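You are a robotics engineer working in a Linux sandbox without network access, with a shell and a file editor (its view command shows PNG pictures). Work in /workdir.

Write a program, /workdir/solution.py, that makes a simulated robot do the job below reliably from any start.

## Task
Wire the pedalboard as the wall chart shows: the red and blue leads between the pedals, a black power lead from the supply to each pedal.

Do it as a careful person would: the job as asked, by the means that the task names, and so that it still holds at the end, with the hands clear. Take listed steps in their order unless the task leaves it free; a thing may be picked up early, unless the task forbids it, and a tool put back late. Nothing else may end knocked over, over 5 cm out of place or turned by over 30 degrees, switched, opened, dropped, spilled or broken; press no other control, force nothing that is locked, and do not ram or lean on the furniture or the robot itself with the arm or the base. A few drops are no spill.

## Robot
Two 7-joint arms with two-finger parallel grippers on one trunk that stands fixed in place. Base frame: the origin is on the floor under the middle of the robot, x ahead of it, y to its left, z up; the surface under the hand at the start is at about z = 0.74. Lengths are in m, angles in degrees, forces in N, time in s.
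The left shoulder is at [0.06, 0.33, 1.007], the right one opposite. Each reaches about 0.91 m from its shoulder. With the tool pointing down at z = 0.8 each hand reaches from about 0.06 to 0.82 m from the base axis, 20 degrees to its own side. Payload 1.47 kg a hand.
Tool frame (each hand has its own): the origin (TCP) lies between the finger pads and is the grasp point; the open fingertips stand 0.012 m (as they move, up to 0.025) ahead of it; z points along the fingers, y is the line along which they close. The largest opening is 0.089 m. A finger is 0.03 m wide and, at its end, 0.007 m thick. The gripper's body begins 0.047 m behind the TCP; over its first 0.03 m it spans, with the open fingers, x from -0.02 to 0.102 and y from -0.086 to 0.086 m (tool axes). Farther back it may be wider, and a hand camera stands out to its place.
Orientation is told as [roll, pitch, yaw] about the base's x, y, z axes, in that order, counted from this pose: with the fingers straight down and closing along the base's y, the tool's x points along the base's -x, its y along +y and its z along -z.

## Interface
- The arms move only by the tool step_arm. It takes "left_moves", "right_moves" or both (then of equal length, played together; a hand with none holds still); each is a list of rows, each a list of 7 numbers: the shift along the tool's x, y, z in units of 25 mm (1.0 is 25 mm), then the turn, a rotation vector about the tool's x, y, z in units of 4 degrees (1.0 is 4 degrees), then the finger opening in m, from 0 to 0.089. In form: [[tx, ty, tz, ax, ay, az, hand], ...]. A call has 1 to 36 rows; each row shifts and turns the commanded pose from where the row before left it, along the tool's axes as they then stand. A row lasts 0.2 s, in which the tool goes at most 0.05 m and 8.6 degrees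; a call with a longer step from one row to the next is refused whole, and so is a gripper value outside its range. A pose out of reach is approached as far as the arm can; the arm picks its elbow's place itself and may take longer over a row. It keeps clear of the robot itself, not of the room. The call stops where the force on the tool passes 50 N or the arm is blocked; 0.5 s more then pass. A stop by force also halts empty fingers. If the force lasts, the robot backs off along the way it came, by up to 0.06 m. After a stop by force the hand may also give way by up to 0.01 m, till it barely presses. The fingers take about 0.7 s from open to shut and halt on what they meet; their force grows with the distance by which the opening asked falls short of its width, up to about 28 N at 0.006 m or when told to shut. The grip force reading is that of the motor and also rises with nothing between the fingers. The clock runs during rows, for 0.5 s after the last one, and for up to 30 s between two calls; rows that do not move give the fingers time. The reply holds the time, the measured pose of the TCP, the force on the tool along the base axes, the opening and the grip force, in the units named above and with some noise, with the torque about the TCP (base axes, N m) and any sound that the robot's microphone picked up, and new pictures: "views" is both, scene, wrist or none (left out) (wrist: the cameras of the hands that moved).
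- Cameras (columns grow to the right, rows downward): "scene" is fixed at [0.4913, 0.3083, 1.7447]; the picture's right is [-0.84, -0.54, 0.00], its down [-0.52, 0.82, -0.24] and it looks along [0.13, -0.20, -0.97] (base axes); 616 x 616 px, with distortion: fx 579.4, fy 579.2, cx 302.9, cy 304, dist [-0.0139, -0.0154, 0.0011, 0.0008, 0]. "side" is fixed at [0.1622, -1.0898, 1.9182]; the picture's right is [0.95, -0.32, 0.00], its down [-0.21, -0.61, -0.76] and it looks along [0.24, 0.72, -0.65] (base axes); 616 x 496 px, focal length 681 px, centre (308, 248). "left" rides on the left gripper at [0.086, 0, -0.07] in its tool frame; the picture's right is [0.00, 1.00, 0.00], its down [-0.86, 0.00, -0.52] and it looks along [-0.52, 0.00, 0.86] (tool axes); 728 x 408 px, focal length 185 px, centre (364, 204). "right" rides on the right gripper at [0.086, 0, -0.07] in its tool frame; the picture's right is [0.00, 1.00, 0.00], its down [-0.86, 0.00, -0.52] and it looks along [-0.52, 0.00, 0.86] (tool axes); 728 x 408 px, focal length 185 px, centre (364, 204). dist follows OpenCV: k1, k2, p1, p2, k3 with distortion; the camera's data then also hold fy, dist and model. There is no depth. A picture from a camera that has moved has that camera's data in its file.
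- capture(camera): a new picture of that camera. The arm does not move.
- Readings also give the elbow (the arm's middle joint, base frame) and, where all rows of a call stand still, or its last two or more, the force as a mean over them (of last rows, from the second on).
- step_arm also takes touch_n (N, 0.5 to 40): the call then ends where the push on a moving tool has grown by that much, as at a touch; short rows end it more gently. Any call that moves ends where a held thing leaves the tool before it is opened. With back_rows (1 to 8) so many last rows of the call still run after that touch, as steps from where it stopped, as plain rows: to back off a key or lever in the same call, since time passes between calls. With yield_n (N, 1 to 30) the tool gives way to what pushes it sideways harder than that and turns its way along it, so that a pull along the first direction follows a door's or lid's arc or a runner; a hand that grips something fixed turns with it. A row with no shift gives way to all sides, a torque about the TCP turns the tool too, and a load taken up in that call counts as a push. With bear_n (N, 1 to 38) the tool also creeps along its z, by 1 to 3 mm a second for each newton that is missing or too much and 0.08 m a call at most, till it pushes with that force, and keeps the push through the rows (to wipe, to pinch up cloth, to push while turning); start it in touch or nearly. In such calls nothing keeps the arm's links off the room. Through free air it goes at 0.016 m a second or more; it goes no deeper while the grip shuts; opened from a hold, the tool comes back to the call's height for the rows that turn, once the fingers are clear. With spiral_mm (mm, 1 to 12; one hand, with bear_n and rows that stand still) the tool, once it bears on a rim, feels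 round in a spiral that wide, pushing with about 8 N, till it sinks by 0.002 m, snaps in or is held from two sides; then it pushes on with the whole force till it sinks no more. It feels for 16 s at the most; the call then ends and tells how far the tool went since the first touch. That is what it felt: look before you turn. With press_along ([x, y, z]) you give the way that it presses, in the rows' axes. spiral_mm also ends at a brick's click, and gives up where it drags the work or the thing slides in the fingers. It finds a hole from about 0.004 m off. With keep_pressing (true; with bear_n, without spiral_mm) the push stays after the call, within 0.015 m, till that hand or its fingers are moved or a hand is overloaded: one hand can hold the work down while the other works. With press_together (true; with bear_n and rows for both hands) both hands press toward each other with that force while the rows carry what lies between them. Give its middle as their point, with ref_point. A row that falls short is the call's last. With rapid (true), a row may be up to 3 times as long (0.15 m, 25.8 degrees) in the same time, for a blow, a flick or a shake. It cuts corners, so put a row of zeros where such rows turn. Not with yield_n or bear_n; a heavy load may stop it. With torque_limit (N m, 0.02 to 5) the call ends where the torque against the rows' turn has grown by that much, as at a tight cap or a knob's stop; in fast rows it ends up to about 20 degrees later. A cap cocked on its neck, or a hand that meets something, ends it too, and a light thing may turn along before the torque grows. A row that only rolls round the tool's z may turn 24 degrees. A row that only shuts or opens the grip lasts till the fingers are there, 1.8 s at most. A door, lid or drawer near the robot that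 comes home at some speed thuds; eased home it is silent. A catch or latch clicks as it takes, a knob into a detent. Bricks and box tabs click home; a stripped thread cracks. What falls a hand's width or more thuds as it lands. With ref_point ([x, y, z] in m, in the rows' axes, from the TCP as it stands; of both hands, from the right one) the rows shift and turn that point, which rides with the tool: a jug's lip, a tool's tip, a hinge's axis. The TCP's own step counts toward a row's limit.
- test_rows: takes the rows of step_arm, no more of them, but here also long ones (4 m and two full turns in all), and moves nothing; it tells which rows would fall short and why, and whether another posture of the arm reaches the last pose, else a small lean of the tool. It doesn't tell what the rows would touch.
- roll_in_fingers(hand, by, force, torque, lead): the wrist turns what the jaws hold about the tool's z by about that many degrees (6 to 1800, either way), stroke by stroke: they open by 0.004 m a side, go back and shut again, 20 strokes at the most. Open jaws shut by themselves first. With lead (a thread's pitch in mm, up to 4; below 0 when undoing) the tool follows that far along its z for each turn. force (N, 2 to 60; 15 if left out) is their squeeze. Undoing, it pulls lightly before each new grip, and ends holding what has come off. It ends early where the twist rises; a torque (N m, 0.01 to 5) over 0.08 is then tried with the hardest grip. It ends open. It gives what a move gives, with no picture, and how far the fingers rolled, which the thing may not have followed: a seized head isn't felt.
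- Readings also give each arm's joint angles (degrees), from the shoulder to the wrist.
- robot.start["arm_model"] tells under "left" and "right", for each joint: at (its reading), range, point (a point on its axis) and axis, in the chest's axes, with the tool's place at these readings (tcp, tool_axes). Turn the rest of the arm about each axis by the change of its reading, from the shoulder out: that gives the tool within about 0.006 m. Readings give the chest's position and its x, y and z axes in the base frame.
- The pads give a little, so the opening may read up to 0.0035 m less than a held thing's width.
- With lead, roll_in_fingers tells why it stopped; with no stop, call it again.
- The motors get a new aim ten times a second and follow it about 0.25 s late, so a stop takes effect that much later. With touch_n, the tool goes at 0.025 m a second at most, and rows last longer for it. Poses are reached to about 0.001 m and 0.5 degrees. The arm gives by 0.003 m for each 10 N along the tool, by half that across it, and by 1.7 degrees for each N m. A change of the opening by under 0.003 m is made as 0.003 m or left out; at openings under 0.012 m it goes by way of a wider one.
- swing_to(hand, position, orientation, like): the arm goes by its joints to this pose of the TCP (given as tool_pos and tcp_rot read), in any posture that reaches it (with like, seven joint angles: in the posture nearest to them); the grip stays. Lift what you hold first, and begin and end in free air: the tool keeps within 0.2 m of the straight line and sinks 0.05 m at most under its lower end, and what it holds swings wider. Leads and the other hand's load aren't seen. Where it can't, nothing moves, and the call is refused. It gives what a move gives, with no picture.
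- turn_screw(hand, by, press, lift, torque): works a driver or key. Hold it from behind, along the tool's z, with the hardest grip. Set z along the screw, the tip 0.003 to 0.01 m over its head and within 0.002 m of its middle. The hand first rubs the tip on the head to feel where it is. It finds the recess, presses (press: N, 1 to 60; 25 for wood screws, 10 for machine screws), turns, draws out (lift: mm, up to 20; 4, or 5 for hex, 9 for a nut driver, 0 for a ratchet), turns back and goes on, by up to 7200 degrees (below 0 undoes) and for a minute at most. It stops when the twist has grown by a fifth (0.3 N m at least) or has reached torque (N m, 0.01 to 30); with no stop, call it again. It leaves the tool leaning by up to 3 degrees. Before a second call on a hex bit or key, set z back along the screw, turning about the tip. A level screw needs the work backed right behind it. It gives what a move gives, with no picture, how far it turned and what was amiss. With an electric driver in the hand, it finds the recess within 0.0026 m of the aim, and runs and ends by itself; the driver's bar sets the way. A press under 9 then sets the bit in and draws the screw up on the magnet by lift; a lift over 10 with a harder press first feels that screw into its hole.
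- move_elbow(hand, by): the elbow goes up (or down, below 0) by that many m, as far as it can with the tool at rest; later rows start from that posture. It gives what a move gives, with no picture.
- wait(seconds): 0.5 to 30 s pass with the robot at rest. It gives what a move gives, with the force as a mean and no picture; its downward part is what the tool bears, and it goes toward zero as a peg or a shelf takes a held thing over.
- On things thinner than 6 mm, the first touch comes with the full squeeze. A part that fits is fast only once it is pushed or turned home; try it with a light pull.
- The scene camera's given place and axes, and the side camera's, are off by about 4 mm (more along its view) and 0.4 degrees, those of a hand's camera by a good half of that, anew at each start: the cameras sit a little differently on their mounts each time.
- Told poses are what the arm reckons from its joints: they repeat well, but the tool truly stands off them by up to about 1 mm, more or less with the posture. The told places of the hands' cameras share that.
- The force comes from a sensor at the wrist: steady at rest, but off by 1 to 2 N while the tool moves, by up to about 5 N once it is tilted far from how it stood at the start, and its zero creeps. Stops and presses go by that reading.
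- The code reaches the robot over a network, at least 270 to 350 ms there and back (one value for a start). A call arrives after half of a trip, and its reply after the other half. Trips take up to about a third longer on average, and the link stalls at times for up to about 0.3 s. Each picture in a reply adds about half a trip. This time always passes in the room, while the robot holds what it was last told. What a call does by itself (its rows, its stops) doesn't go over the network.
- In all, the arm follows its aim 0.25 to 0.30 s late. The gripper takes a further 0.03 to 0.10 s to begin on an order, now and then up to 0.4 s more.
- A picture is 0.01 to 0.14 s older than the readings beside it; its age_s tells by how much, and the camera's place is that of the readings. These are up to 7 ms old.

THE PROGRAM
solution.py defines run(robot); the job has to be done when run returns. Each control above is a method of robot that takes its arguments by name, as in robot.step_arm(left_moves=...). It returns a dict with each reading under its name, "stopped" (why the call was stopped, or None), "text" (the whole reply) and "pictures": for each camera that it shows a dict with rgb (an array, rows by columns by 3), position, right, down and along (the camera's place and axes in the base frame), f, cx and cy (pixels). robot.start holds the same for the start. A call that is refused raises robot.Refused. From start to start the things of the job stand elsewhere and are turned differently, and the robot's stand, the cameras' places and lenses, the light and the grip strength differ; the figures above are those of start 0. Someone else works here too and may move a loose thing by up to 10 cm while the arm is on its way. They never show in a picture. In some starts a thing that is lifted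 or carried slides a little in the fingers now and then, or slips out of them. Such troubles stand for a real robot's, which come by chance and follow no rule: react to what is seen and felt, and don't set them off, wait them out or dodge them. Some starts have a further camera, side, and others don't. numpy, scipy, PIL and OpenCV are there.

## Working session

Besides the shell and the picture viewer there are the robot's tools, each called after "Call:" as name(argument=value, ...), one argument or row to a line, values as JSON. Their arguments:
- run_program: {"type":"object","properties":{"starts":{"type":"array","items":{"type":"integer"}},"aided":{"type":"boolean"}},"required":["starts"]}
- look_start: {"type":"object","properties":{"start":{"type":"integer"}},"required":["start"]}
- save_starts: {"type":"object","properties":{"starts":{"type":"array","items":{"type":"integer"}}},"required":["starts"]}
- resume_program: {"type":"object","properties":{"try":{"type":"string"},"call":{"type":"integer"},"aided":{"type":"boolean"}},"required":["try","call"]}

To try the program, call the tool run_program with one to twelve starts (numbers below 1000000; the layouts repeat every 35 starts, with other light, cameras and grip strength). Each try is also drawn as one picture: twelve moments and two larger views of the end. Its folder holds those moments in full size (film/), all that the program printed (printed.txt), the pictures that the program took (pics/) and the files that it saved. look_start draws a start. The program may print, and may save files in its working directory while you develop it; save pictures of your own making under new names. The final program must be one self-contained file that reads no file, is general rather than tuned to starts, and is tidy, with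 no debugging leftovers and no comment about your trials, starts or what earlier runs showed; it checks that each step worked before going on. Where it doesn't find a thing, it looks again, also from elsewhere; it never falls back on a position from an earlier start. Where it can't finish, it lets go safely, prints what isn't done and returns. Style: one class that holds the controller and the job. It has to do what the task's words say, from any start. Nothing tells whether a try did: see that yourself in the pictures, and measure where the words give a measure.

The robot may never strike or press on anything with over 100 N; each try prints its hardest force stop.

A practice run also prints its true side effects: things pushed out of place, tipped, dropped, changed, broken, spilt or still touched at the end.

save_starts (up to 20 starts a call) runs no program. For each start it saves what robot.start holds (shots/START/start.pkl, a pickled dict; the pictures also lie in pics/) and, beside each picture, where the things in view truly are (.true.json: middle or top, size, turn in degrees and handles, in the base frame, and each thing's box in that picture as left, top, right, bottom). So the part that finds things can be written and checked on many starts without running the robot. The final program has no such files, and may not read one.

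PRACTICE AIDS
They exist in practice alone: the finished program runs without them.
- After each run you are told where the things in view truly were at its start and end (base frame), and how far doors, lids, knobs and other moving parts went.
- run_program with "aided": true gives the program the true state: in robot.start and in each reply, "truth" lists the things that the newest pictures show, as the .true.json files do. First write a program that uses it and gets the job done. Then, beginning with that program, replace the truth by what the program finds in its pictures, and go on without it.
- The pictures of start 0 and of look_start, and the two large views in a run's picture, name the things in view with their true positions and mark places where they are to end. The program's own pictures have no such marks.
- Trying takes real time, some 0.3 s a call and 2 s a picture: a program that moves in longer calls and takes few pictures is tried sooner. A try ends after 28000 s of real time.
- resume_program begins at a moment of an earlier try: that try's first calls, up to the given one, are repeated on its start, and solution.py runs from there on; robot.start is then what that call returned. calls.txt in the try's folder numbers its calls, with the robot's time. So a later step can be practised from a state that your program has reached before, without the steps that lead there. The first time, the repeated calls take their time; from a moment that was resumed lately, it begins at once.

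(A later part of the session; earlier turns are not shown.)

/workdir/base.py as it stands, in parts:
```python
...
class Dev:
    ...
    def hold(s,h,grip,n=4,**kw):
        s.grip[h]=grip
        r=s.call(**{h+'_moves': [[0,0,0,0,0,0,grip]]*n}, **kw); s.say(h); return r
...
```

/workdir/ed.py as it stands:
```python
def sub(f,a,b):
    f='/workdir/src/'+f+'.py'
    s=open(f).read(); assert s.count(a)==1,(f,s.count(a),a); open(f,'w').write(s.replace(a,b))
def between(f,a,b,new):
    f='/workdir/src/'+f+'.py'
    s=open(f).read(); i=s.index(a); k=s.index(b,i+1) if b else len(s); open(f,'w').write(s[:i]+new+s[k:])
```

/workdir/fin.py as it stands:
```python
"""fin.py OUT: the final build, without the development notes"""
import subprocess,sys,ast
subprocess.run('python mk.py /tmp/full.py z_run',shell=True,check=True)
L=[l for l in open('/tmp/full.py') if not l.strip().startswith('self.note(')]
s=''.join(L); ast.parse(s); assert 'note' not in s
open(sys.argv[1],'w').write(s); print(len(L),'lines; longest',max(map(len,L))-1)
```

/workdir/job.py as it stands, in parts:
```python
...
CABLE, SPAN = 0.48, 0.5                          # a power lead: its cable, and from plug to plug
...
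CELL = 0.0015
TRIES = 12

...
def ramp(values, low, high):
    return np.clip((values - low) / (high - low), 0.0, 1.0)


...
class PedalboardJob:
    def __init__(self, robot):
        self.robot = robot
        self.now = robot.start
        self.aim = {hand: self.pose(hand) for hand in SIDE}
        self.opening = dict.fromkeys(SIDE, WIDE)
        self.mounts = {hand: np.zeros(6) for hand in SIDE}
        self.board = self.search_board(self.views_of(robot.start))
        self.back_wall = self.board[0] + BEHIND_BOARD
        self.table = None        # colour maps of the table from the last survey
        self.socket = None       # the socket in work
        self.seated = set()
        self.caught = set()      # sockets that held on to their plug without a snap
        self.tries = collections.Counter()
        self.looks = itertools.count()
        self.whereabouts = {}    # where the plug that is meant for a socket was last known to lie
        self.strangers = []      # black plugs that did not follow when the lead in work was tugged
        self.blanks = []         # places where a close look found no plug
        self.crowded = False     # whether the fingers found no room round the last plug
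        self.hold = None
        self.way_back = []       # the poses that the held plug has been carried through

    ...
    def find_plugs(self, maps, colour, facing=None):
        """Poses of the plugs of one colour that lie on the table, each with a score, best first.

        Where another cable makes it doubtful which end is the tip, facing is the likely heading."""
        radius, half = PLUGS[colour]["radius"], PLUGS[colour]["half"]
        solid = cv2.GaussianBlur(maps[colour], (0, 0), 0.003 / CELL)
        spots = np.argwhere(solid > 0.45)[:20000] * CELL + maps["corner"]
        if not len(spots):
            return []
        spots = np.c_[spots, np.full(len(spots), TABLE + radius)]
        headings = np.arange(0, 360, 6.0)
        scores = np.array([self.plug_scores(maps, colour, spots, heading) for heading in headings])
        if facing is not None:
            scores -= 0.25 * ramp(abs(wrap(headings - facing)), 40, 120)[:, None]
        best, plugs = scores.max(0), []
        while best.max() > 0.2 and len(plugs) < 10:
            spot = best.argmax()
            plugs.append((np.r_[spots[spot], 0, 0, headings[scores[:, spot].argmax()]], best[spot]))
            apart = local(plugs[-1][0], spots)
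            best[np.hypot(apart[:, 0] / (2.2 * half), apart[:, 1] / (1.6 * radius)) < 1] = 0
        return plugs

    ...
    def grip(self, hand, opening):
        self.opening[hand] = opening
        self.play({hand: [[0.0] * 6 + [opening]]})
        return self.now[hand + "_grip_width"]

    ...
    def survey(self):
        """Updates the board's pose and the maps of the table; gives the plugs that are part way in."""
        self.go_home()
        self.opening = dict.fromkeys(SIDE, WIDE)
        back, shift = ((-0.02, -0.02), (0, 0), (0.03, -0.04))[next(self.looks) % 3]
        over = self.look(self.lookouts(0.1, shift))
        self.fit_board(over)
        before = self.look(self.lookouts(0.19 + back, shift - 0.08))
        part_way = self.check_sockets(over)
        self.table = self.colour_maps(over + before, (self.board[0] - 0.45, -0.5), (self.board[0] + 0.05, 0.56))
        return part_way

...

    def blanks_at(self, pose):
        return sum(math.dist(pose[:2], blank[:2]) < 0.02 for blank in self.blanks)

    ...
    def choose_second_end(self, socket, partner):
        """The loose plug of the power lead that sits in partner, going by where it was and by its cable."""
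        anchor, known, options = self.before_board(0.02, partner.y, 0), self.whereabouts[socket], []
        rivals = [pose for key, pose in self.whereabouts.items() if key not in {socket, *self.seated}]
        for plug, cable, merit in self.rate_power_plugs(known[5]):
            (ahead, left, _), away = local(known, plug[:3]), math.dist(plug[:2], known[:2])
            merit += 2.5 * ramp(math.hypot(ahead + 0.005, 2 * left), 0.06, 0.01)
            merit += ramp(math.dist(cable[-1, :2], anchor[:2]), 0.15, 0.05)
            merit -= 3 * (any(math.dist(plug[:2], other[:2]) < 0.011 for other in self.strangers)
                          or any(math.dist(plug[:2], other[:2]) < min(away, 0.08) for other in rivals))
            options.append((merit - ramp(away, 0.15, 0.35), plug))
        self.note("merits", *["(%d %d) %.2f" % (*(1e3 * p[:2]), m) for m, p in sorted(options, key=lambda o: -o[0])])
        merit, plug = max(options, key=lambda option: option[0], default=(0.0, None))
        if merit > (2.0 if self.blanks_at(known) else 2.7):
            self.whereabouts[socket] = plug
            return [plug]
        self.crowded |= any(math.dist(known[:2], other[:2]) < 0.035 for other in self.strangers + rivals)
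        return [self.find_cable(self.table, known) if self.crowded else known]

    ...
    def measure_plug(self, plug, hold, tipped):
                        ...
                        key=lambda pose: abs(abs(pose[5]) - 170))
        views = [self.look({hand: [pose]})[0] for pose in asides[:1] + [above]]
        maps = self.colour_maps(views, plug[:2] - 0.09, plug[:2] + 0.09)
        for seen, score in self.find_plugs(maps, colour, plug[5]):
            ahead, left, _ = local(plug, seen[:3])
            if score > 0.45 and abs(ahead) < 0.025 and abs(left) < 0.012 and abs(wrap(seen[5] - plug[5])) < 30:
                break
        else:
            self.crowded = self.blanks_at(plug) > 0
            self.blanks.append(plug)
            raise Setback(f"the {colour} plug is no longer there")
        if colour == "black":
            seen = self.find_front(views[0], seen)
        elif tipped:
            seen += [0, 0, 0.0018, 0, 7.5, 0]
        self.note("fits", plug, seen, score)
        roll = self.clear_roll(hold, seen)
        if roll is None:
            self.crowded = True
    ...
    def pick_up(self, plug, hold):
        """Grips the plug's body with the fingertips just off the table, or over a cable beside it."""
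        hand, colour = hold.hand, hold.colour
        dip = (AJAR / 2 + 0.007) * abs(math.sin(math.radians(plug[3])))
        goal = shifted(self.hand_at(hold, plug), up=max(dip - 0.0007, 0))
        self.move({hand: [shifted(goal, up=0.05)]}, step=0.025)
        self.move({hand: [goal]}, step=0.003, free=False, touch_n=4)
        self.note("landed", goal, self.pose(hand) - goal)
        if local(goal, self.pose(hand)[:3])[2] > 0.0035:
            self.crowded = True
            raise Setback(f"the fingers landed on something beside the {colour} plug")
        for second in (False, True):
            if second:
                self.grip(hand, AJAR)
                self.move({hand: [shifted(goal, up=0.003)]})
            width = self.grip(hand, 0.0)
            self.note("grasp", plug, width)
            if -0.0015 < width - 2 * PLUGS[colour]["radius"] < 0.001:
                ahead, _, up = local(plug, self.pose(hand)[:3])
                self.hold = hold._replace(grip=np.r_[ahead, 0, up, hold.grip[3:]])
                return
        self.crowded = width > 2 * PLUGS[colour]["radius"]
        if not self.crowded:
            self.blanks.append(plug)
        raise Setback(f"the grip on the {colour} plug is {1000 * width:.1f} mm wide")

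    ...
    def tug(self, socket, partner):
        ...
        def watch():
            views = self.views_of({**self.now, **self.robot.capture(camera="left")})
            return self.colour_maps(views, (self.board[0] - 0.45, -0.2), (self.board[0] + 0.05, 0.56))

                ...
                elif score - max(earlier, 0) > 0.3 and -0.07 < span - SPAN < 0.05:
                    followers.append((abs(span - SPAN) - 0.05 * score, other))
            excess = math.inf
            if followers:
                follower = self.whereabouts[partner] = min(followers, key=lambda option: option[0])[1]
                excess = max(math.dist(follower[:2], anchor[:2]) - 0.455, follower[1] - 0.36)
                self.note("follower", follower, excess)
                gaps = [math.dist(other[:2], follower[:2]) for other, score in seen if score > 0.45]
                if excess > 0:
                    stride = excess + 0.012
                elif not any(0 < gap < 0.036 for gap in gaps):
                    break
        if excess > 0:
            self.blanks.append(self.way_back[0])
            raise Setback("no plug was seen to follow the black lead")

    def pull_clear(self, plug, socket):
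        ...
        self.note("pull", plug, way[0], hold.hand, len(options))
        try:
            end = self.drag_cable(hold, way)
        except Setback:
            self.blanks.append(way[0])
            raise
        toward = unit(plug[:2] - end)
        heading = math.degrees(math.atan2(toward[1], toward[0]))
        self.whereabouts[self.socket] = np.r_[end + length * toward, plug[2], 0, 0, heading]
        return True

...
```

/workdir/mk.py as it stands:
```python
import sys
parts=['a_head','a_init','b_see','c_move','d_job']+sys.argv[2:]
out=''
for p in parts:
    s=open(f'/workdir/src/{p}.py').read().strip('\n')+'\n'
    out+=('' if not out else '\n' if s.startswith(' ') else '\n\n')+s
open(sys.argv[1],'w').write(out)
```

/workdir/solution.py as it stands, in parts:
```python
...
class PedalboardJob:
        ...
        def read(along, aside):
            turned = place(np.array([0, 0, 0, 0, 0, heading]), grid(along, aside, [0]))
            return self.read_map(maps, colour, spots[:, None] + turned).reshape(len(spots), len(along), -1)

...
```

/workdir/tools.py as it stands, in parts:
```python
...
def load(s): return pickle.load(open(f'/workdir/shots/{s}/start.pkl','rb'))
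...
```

View /workdir/view/a.png

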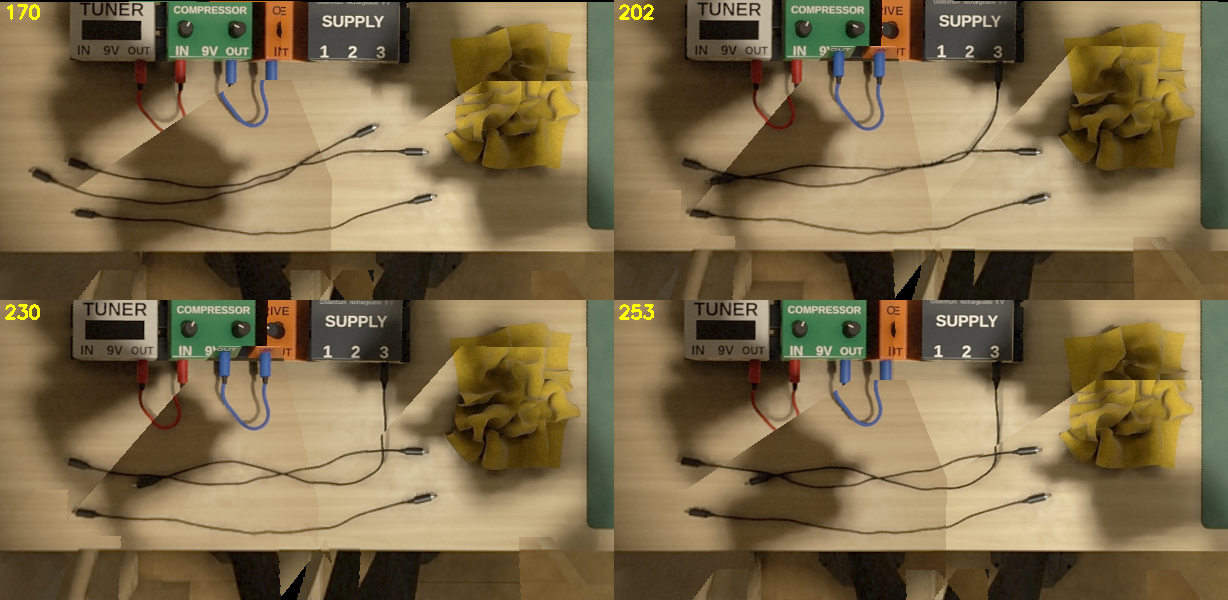

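```bash
cd /workdir && cat > fo2.py <<'E'
import glob,math,collections,numpy as np
R=[]
for f in sorted(glob.glob('runs/0[34][0-9]*/notes.txt')):
    W=collections.defaultdict(list); Ls=[l.replace('[',' ').replace(']',' ').split() for l in open(f)]
    for i,w in enumerate(Ls):
        if w[2]=='watch': W[w[0]].append([float(w[k]) for k in (3,4,9,10,11)])
        if w[2]=='follower':
            p=[float(x) for x in w[3:5]]; o=min(W[w[0]],key=lambda o:math.dist(o[:2],p))
            nx=[x for x in Ls[i+1:] if x[2] in('follower','sockets')]
            last=not nx or nx[0][2]=='sockets'
            k=next((k for k in range(i,len(Ls)) if Ls[k][2]=='socket'),None); res=''
            if last and k and Ls[k][-1]=='9V':
                e=next((x for x in Ls[k+1:] if x[2] in('grasp','SETBACK')),None)
                res='ok' if e[2]=='grasp' else ' '.join(e[3:9])
            R.append((o[4],o[2],last,res,f[5:17],w[0]))
A=np.array([r[:2] for r in R]); print(len(R),np.percentile(A,[0,2,5,10,50,90,98,100],axis=0).round(3).T)
for r in R:
    if abs(r[0]-0.5)>0.02 or r[1]<0.72 or r[3] not in('','ok'): print(r)
E
python fo2.py
```

```text
248 [[0.434 0.455 0.484 0.493 0.501 0.504 0.506 0.518]
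 [0.369 0.521 0.65  0.742 0.891 0.963 0.997 1.   ]]
(0.4961, 0.61705166, True, 'ok', '030_start229', '238')
(0.4983, 0.6254982, True, 'ok', '030_start257', '141')
(0.4965, 0.50489444, False, '', '031_start175', '316')
(0.4836, 0.5408438, True, 'ok', '031_start175', '318')
(0.5009, 0.8972811, True, 'the fingers landed on something beside', '031_start183', '125')
(0.5049, 0.75041205, True, 'the fingers landed on something beside', '031_start216', '128')
(0.456, 0.939422, True, 'ok', '032_start188', '220')
(0.5149, 0.6120198, True, 'the fingers landed on something beside', '032_start191', '158')
(0.5033, 0.8511091, True, 'the fingers landed on something beside', '032_start198', '131')
(0.5024, 0.7186725, True, 'ok', '032_start200', '180')
(0.4951, 0.9006495, True, 'the black plug cannot be gripped', '032_start224', '195')
(0.5028, 0.65043867, True, 'ok', '034_start204', '279')
(0.5032, 0.71106577, True, 'ok', '034_start207', '249')
(0.4517, 0.7425487, True, 'the black plug is no longer', '034_start208', '190')
(0.4931, 0.48293775, True, 'ok', '035_start339', '202')
(0.5012, 0.71811944, True, '', '035_start339', '259')
(0.4887, 0.6630854, True, '', '035_start339', '332')
(0.5125, 0.7460352, True, 'the fingers landed on something beside', '035_start339', '370')
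(0.5033, 0.5064775, False, '', '035_start353', '256')
(0.5031, 0.5222852, True, 'ok', '035_start353', '258')
(0.5011, 0.87891626, True, 'the fingers landed on something beside', '035_start373', '181')
(0.4529, 0.73692876, True, 'ok', '035_start382', '158')
(0.4527, 0.73973536, True, 'ok', '036_start325', '271')
(0.4817, 0.36942244, False, '', '036_start339', '274')
(0.4665, 0.9102715, True, '', '036_start339', '276')
(0.4589, 0.8491744, True, '', '036_start339', '314')
(0.4547, 0.8517886, True, '', '036_start339', '353')
(0.4569, 0.77870136, True, '', '036_start339', '393')
(0.4955, 0.70466375, False, '', '036_start339', '497')
(0.4813, 0.7702153, True, 'the black plug is no longer', '036_start339', '499')
(0.4524, 0.37466282, True, 'the black plug is no longer', '036_start401', '176')
(0.5, 0.65027994, True, 'ok', '040_start193', '269')
(0.4345, 0.61584914, True, 'the black plug is no longer', '041_start468', '183')
(0.5018, 0.60433125, True, 'ok', '041_start492', '268')
```

```bash
cd /workdir && cat > e10.py <<'E'
from ed import *
sub('b_see','len(plugs) < 10','len(plugs) < 16')
sub('a_head','TRIES = 12','TRIES = 15')
sub('d_job','(self.board[0] - 0.45, -0.5)','(self.board[0] - 0.4, -0.5)')
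sub('d_job','(self.board[0] - 0.45, -0.2)','(self.board[0] - 0.4, -0.2)')
sub('a_init','''        self.crowded = False ''','''        self.misses = 0          # how many of those there have been since a hand last had hold of a lead
        self.crowded = False ''')
sub('d_job','''            self.crowded = self.blanks_at(plug) > 0
            self.blanks.append(plug)
''','''            self.crowded = self.blanks_at(plug) > 0
            self.mark_blank(plug)
''')
sub('d_job','''        if not self.crowded:
            self.blanks.append(plug)
''','''        if not self.crowded:
            self.mark_blank(plug)
''')
sub('d_job','''    def blanks_at(self, pose):''','''    def mark_blank(self, pose):
        self.blanks.append(pose)
        self.misses += 1

    def blanks_at(self, pose):''')
sub('d_job','''                self.hold = hold._replace(grip=np.r_[ahead, 0, up, hold.grip[3:]])
''','''                self.hold, self.misses = hold._replace(grip=np.r_[ahead, 0, up, hold.grip[3:]]), 0
''')
sub('d_job','''        self.whereabouts[self.socket] = np.r_[end + length * toward, plug[2], 0, 0, heading]
''','''        self.whereabouts[self.socket], self.misses = np.r_[end + length * toward, plug[2], 0, 0, heading], 0
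''')
sub('d_job','''        rivals = [pose for key, pose in self.whereabouts.items() if key not in {socket, *self.seated}]
''','''        rivals = [pose for key, pose in self.whereabouts.items() if key not in {socket, *self.seated}]
        trust = 0.5 ** self.misses
''')
sub('d_job','merit += 2.5 * ramp(math.hypot','merit += 2.5 * trust * ramp(math.hypot')
sub('d_job','if merit > (2.0 if self.blanks_at(known) else 2.7):','if merit > 1.3 + 1.4 * trust:')
sub('d_job','''                if excess > 0:
                    stride = excess + 0.012
                elif not any(0 < gap < 0.036 for gap in gaps):
                    break
''','''                taut = abs(math.dist(follower[:2], plug[:2]) - SPAN) < 0.025
                if excess > 0:
                    stride = excess + 0.012
                elif taut and not any(0 < gap < 0.036 for gap in gaps):
                    break
''')
E
python e10.py && python fin.py final.py && python lint.py final.py && python mk.py job.py && cat > z4.py <<'E'
from tools import *
import glob
lo=[]
for s in range(35):
    T={}
    for f in glob.glob(f'shots/{s}/pics/*.true.json'):
        d=json.load(open(f)); d=d if isinstance(d,list) else d.get('things',d)
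        for t in d: T.setdefault(t['name'],[]).append(t['centre'])
    if 'pedalboard' in T: lo.append(min(c[0] for c in T['power plug'])-T['pedalboard'][0][0])
print(len(lo),np.round(sorted(lo)[:5],3))
E
python z4.py
```

```text
1176 lines; longest 112
unused global run
unused def run
unused def __init__
unused local search_board row
undefined []
14 [-0.315 -0.314 -0.3   -0.298 -0.296]
```

```bash
cd /workdir && python mk.py solution.py dev1 slip && python -c "import ast;ast.parse(open('solution.py').read())"
```

```text
(no output)
```

Call:
run_program(
  starts=[468,523,539,541,556,568],
)

```text
start 468: the program ran to its end; ended at 886 s after 351 calls; force stops 0; side effects: none; picture: runs/042_start468/film.png
truly, at the start (base frame, m): red patch lead middle [0.537, 0.347, 0.744]; red patch plug middle [0.559, 0.452, 0.747], turned -14.0 degrees; red patch plug middle [0.514, 0.241, 0.747], turned -20.0 degrees; blue patch lead middle [0.546, -0.028, 0.744]; blue patch plug middle [0.567, 0.078, 0.747], turned -13.0 degrees; blue patch plug middle [0.526, -0.134, 0.747], turned -16.0 degrees; power lead middle [0.476, 0.137, 0.742]; power plug middle [0.475, 0.39, 0.746], turned 5.0 degrees; power plug middle [0.468, -0.116, 0.746], turned 179.0 degrees; power lead middle [0.484, 0.202, 0.743]; power plug middle [0.439, 0.454, 0.746], turned 7.0 degrees; power plug middle [0.5, -0.049, 0.746], turned 167.0 degrees; power lead middle [0.387, 0.12, 0.742]; power plug middle [0.375, 0.376, 0.746], turned 3.0 degrees; power plug middle [0.397, -0.135, 0.746], turned -177.0 degrees; pedalboard middle [0.662, 0.139, 0.778], turned -90.0 degrees
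truly, at the end (base frame, m): red patch lead middle [0.539, 0.257, 0.777]; red patch plug middle [0.605, 0.234, 0.782], turned -90.0 degrees; red patch plug middle [0.606, 0.287, 0.782], turned -92.0 degrees; blue patch lead middle [0.537, 0.138, 0.777]; blue patch plug middle [0.603, 0.116, 0.782], turned 89.0 degrees; blue patch plug middle [0.604, 0.169, 0.782], turned 89.0 degrees; power lead middle [0.473, 0.077, 0.758]; power plug middle [0.596, 0.202, 0.782], turned -89.0 degrees; power plug middle [0.592, -0.04, 0.782], turned -101.0 degrees; power lead middle [0.517, 0.124, 0.757]; power plug middle [0.598, 0.32, 0.782], turned 76.0 degrees; power plug middle [0.592, -0.074, 0.782], turned 91.0 degrees; power lead middle [0.462, 0.033, 0.759]; power plug middle [0.594, 0.084, 0.782], turned -89.0 degrees; power plug middle [0.593, -0.006, 0.782], turned 102.0 degrees; polishing cloth middle [0.548, -0.265, 0.752], its own corners [[0.498, -0.165, 0.742], [0.442, -0.339, 0.741], [0.646, -0.358, 0.741], [0.639, -0.172, 0.741]], 44% lying open
Setback: the red plug slipped out of the fingers
Setback: the red plug slipped out of the fingers
Setback: the blue plug slipped out of the fingers
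All ten plugs are home.
time 885.9

start 523: the program ran to its end; ended at 833 s after 343 calls; force stops 1, the hardest at 50 N; side effects: none; picture: runs/042_start523/film.png
truly, at the start (base frame, m): red patch lead middle [0.567, 0.263, 0.744]; red patch plug middle [0.57, 0.37, 0.747], turned -4.0 degrees; red patch plug middle [0.563, 0.155, 0.747], turned -7.0 degrees; blue patch lead middle [0.591, -0.07, 0.744]; blue patch plug middle [0.57, 0.036, 0.747], turned 9.0 degrees; blue patch plug middle [0.612, -0.176, 0.747], turned 6.0 degrees; power lead middle [0.516, 0.036, 0.742]; power plug middle [0.535, 0.29, 0.746], turned -4.0 degrees; power plug middle [0.492, -0.218, 0.746], turned 176.0 degrees; power lead middle [0.504, 0.18, 0.743]; power plug middle [0.5, 0.434, 0.746], turned 1.0 degrees; power plug middle [0.521, -0.073, 0.746], turned -165.0 degrees; power lead middle [0.398, 0.098, 0.742]; power plug middle [0.392, 0.354, 0.746], turned 1.0 degrees; power plug middle [0.402, -0.158, 0.746], turned -179.0 degrees; polishing cloth middle [0.598, -0.315, 0.752], its own corners [[0.548, -0.215, 0.742], [0.492, -0.389, 0.741], [0.696, -0.408, 0.741], [0.689, -0.222, 0.741]], 44% lying open
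truly, at the end (base frame, m): red patch lead middle [0.565, 0.234, 0.777]; red patch plug middle [0.634, 0.221, 0.782], turned 96.0 degrees; red patch plug middle [0.627, 0.273, 0.782], turned -102.0 degrees; blue patch lead middle [0.58, 0.117, 0.778]; blue patch plug middle [0.642, 0.156, 0.782], turned -83.0 degrees; blue patch plug middle [0.648, 0.104, 0.782], turned -82.0 degrees; power lead middle [0.525, 0.046, 0.757]; power plug middle [0.63, 0.188, 0.782], turned -78.0 degrees; power plug middle [0.66, -0.052, 0.782], turned 111.0 degrees; power lead middle [0.561, 0.099, 0.757]; power plug middle [0.615, 0.305, 0.782], turned -79.0 degrees; power plug middle [0.664, -0.086, 0.782], turned -87.0 degrees; power lead middle [0.52, 0.005, 0.758]; power plug middle [0.644, 0.071, 0.782], turned -65.0 degrees; power plug middle [0.656, -0.018, 0.782], turned 102.0 degrees; polishing cloth middle [0.598, -0.315, 0.752], its own corners [[0.548, -0.215, 0.742], [0.492, -0.389, 0.741], [0.696, -0.408, 0.741], [0.689, -0.222, 0.741]], 44% lying open
Setback: the blue plug slipped out of the fingers
Setback: the blue plug slipped out of the fingers
Setback: the black plug slipped out of the fingers
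All ten plugs are home.
time 833.2

start 539: the program ran to its end; ended at 791 s after 316 calls; force stops 0; side effects: none; picture: runs/042_start539/film.png
truly, at the start (base frame, m): red patch lead middle [0.597, 0.269, 0.744]; red patch plug middle [0.583, 0.376, 0.747], turned 5.0 degrees; red patch plug middle [0.61, 0.162, 0.747], turned 2.0 degrees; blue patch lead middle [0.599, -0.036, 0.744]; blue patch plug middle [0.612, 0.072, 0.747], turned -9.0 degrees; blue patch plug middle [0.587, -0.143, 0.747], turned -13.0 degrees; power lead middle [0.506, 0.07, 0.742]; power plug middle [0.518, 0.325, 0.746], turned -3.0 degrees; power plug middle [0.49, -0.185, 0.746], turned 176.0 degrees; power lead middle [0.484, 0.142, 0.745]; power plug middle [0.475, 0.395, 0.746], turned 1.0 degrees; power plug middle [0.573, -0.084, 0.746], turned -133.0 degrees; power lead middle [0.424, 0.069, 0.742]; power plug middle [0.397, 0.323, 0.746], turned 6.0 degrees; power plug middle [0.448, -0.186, 0.746], turned -174.0 degrees; polishing cloth middle [0.598, -0.315, 0.752], its own corners [[0.548, -0.215, 0.742], [0.492, -0.389, 0.741], [0.696, -0.408, 0.741], [0.689, -0.222, 0.741]], 44% lying open
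truly, at the end (base frame, m): red patch lead middle [0.585, 0.202, 0.777]; red patch plug middle [0.652, 0.185, 0.782], turned -85.0 degrees; red patch plug middle [0.648, 0.238, 0.782], turned -91.0 degrees; blue patch lead middle [0.592, 0.088, 0.781]; blue patch plug middle [0.662, 0.068, 0.782], turned 95.0 degrees; blue patch plug middle [0.658, 0.12, 0.782], turned 94.0 degrees; power lead middle [0.535, 0.014, 0.757]; power plug middle [0.645, 0.152, 0.782], turned -83.0 degrees; power plug middle [0.665, -0.089, 0.782], turned -159.0 degrees; power lead middle [0.574, 0.067, 0.756]; power plug middle [0.638, 0.269, 0.782], turned 87.0 degrees; power plug middle [0.668, -0.123, 0.782], turned 99.0 degrees; power lead middle [0.53, -0.029, 0.759]; power plug middle [0.656, 0.034, 0.782], turned -83.0 degrees; power plug middle [0.663, -0.055, 0.782], turned -90.0 degrees; polishing cloth middle [0.598, -0.315, 0.752], its own corners [[0.548, -0.215, 0.742], [0.492, -0.389, 0.741], [0.696, -0.408, 0.741], [0.689, -0.222, 0.741]], 44% lying open
Setback: the blue plug slipped out of the fingers
Setback: the black plug slipped out of the fingers
All ten plugs are home.
time 791.3

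start 541: the program ran to its end; ended at 903 s after 377 calls; force stops 0; side effects: none; picture: runs/042_start541/film.png
truly, at the start (base frame, m): red patch lead middle [0.58, 0.283, 0.744]; red patch plug middle [0.58, 0.391, 0.747], turned -3.0 degrees; red patch plug middle [0.58, 0.175, 0.747], turned -5.0 degrees; blue patch lead middle [0.586, -0.029, 0.744]; blue patch plug middle [0.596, 0.078, 0.747], turned -8.0 degrees; blue patch plug middle [0.575, -0.137, 0.747], turned -11.0 degrees; power lead middle [0.531, 0.049, 0.742]; power plug middle [0.555, 0.303, 0.746], turned -6.0 degrees; power plug middle [0.505, -0.206, 0.746], turned 174.0 degrees; power lead middle [0.478, 0.029, 0.742]; power plug middle [0.535, 0.277, 0.746], turned -23.0 degrees; power plug middle [0.448, -0.224, 0.746], turned 174.0 degrees; power lead middle [0.475, 0.181, 0.743]; power plug middle [0.486, 0.436, 0.746], turned -4.0 degrees; power plug middle [0.463, -0.074, 0.746], turned -180.0 degrees; polishing cloth middle [0.597, -0.315, 0.752], its own corners [[0.548, -0.215, 0.742], [0.492, -0.39, 0.741], [0.696, -0.408, 0.741], [0.689, -0.222, 0.741]], 44% lying open
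truly, at the end (base frame, m): red patch lead middle [0.612, 0.27, 0.781]; red patch plug middle [0.68, 0.293, 0.782], turned 88.0 degrees; red patch plug middle [0.678, 0.241, 0.782], turned 89.0 degrees; blue patch lead middle [0.608, 0.147, 0.778]; blue patch plug middle [0.675, 0.176, 0.782], turned -90.0 degrees; blue patch plug middle [0.674, 0.123, 0.782], turned -92.0 degrees; power lead middle [0.587, 0.131, 0.757]; power plug middle [0.673, 0.326, 0.782], turned -84.0 degrees; power plug middle [0.658, -0.067, 0.782], turned 101.0 degrees; power lead middle [0.544, 0.085, 0.758]; power plug middle [0.668, 0.209, 0.782], turned -89.0 degrees; power plug middle [0.66, -0.033, 0.782], turned 107.0 degrees; power lead middle [0.533, 0.03, 0.757]; power plug middle [0.664, 0.091, 0.782], turned -90.0 degrees; power plug middle [0.661, 0.001, 0.782], turned 95.0 degrees; polishing cloth middle [0.597, -0.315, 0.752], its own corners [[0.548, -0.215, 0.742], [0.492, -0.39, 0.741], [0.696, -0.408, 0.741], [0.689, -0.222, 0.741]], 44% lying open
Setback: the red plug slipped out of the fingers
Setback: the red plug slipped out of the fingers
Setback: the blue plug slipped out of the fingers
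All ten plugs are home.
time 903.0

start 556: the program ran to its end; ended at 1180 s after 476 calls; force stops 0; side effects: none; picture: runs/042_start556/film.png
truly, at the start (base frame, m): red patch lead middle [0.544, 0.313, 0.744]; red patch plug middle [0.548, 0.421, 0.747], turned -5.0 degrees; red patch plug middle [0.539, 0.205, 0.747], turned -8.0 degrees; blue patch lead middle [0.549, -0.039, 0.744]; blue patch plug middle [0.548, 0.069, 0.747], turned -2.0 degrees; blue patch plug middle [0.55, -0.147, 0.747], turned -5.0 degrees; power lead middle [0.452, 0.054, 0.742]; power plug middle [0.472, 0.309, 0.746], turned -3.0 degrees; power plug middle [0.427, -0.201, 0.746], turned 176.0 degrees; power lead middle [0.451, 0.13, 0.743]; power plug middle [0.463, 0.385, 0.746], turned -2.0 degrees; power plug middle [0.442, -0.125, 0.746], turned 176.0 degrees; power lead middle [0.365, 0.14, 0.742]; power plug middle [0.377, 0.396, 0.746], turned -3.0 degrees; power plug middle [0.351, -0.115, 0.746], turned 177.0 degrees; pedalboard middle [0.668, 0.136, 0.778], turned -83.0 degrees
truly, at the end (base frame, m): red patch lead middle [0.528, 0.242, 0.78]; red patch plug middle [0.591, 0.275, 0.782], turned 96.0 degrees; red patch plug middle [0.596, 0.223, 0.782], turned 97.0 degrees; blue patch lead middle [0.541, 0.119, 0.777]; blue patch plug middle [0.604, 0.158, 0.782], turned -83.0 degrees; blue patch plug middle [0.609, 0.105, 0.782], turned -84.0 degrees; power lead middle [0.518, 0.099, 0.751]; power plug middle [0.568, 0.309, 0.746], turned -48.0 degrees; power plug middle [0.621, -0.086, 0.782], turned 98.0 degrees; power lead middle [0.526, 0.097, 0.751]; power plug middle [0.578, 0.306, 0.782], turned 103.0 degrees; power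 plug middle [0.623, -0.126, 0.746], turned 40.0 degrees; power lead middle [0.354, 0.14, 0.742]; power plug middle [0.378, 0.395, 0.746], turned -5.0 degrees; power plug middle [0.352, -0.114, 0.746], turned -179.0 degrees; polishing cloth middle [0.547, -0.315, 0.751], its own corners [[0.495, -0.212, 0.741], [0.442, -0.389, 0.741], [0.647, -0.408, 0.741], [0.639, -0.22, 0.741]], 46% lying open
Setback: the red plug slipped out of the fingers
Setback: the black plug slipped out of the fingers
Setback: the plug did not snap into supply 3
Setback: the plug did not find tuner 9V
Setback: the black plug is no longer there
Setback: the black plug is held back
Setback: the black plug slipped out of the fingers
Setback: the black plug is no longer there
Setback: the black plug cannot be gripped where it lies
Setback: the black plug is no longer there
Setback: the black plug cannot be gripped where it lies
Setback: the black plug cannot be gripped where it lies
Not done: no plug is home in supply 2, compressor 9V, supply 1, overdrive 9V
time 1179.7

start 568: the program ran to its end; ended at 1018 s after 399 calls; force stops 0; side effects: none; picture: runs/042_start568/film.png
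truly, at the start (base frame, m): red patch lead middle [0.486, 0.32, 0.744]; red patch plug middle [0.475, 0.428, 0.747], turned 3.0 degrees; red patch plug middle [0.496, 0.213, 0.747], turned 0.0 degrees; blue patch lead middle [0.467, -0.032, 0.744]; blue patch plug middle [0.467, 0.076, 0.747], turned -2.0 degrees; blue patch plug middle [0.468, -0.14, 0.747], turned -6.0 degrees; power lead middle [0.479, 0.068, 0.742]; power plug middle [0.443, 0.321, 0.746], turned 8.0 degrees; power plug middle [0.512, -0.186, 0.746], turned -172.0 degrees; power lead middle [0.411, 0.1, 0.742]; power plug middle [0.405, 0.356, 0.746], turned 1.0 degrees; power plug middle [0.414, -0.156, 0.746], turned -179.0 degrees; power lead middle [0.339, 0.105, 0.742]; power plug middle [0.367, 0.359, 0.746], turned -7.0 degrees; power plug middle [0.309, -0.149, 0.746], turned 173.0 degrees; pedalboard middle [0.601, 0.134, 0.778], turned -89.0 degrees
truly, at the end (base frame, m): red patch lead middle [0.468, 0.246, 0.775]; red patch plug middle [0.535, 0.226, 0.782], turned 92.0 degrees; red patch plug middle [0.533, 0.278, 0.782], turned 95.0 degrees; blue patch lead middle [0.471, 0.127, 0.777]; blue patch plug middle [0.536, 0.16, 0.782], turned -85.0 degrees; blue patch plug middle [0.538, 0.108, 0.782], turned -88.0 degrees; power lead middle [0.451, 0.111, 0.757]; power plug middle [0.524, 0.31, 0.782], turned -81.0 degrees; power plug middle [0.535, -0.083, 0.782], turned 102.0 degrees; power lead middle [0.409, 0.062, 0.757]; power plug middle [0.527, 0.193, 0.781], turned -80.0 degrees; power plug middle [0.534, -0.049, 0.782], turned 108.0 degrees; power lead middle [0.401, 0.022, 0.759]; power plug middle [0.531, 0.075, 0.782], turned -88.0 degrees; power plug middle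 [0.533, -0.015, 0.782], turned -85.0 degrees; polishing cloth middle [0.497, -0.315, 0.752], its own corners [[0.448, -0.215, 0.742], [0.392, -0.39, 0.741], [0.596, -0.408, 0.741], [0.589, -0.222, 0.741]], 44% lying open
Setback: the red plug slipped out of the fingers
Setback: the red plug slipped out of the fingers
Setback: the blue plug slipped out of the fingers
Setback: the fingers landed on something beside the black plug
Setback: the fingers missed the black cable
Setback: the fingers landed on something beside the black plug
Setback: the fingers landed on something beside the black plug
All ten plugs are home.
time 1017.5
```

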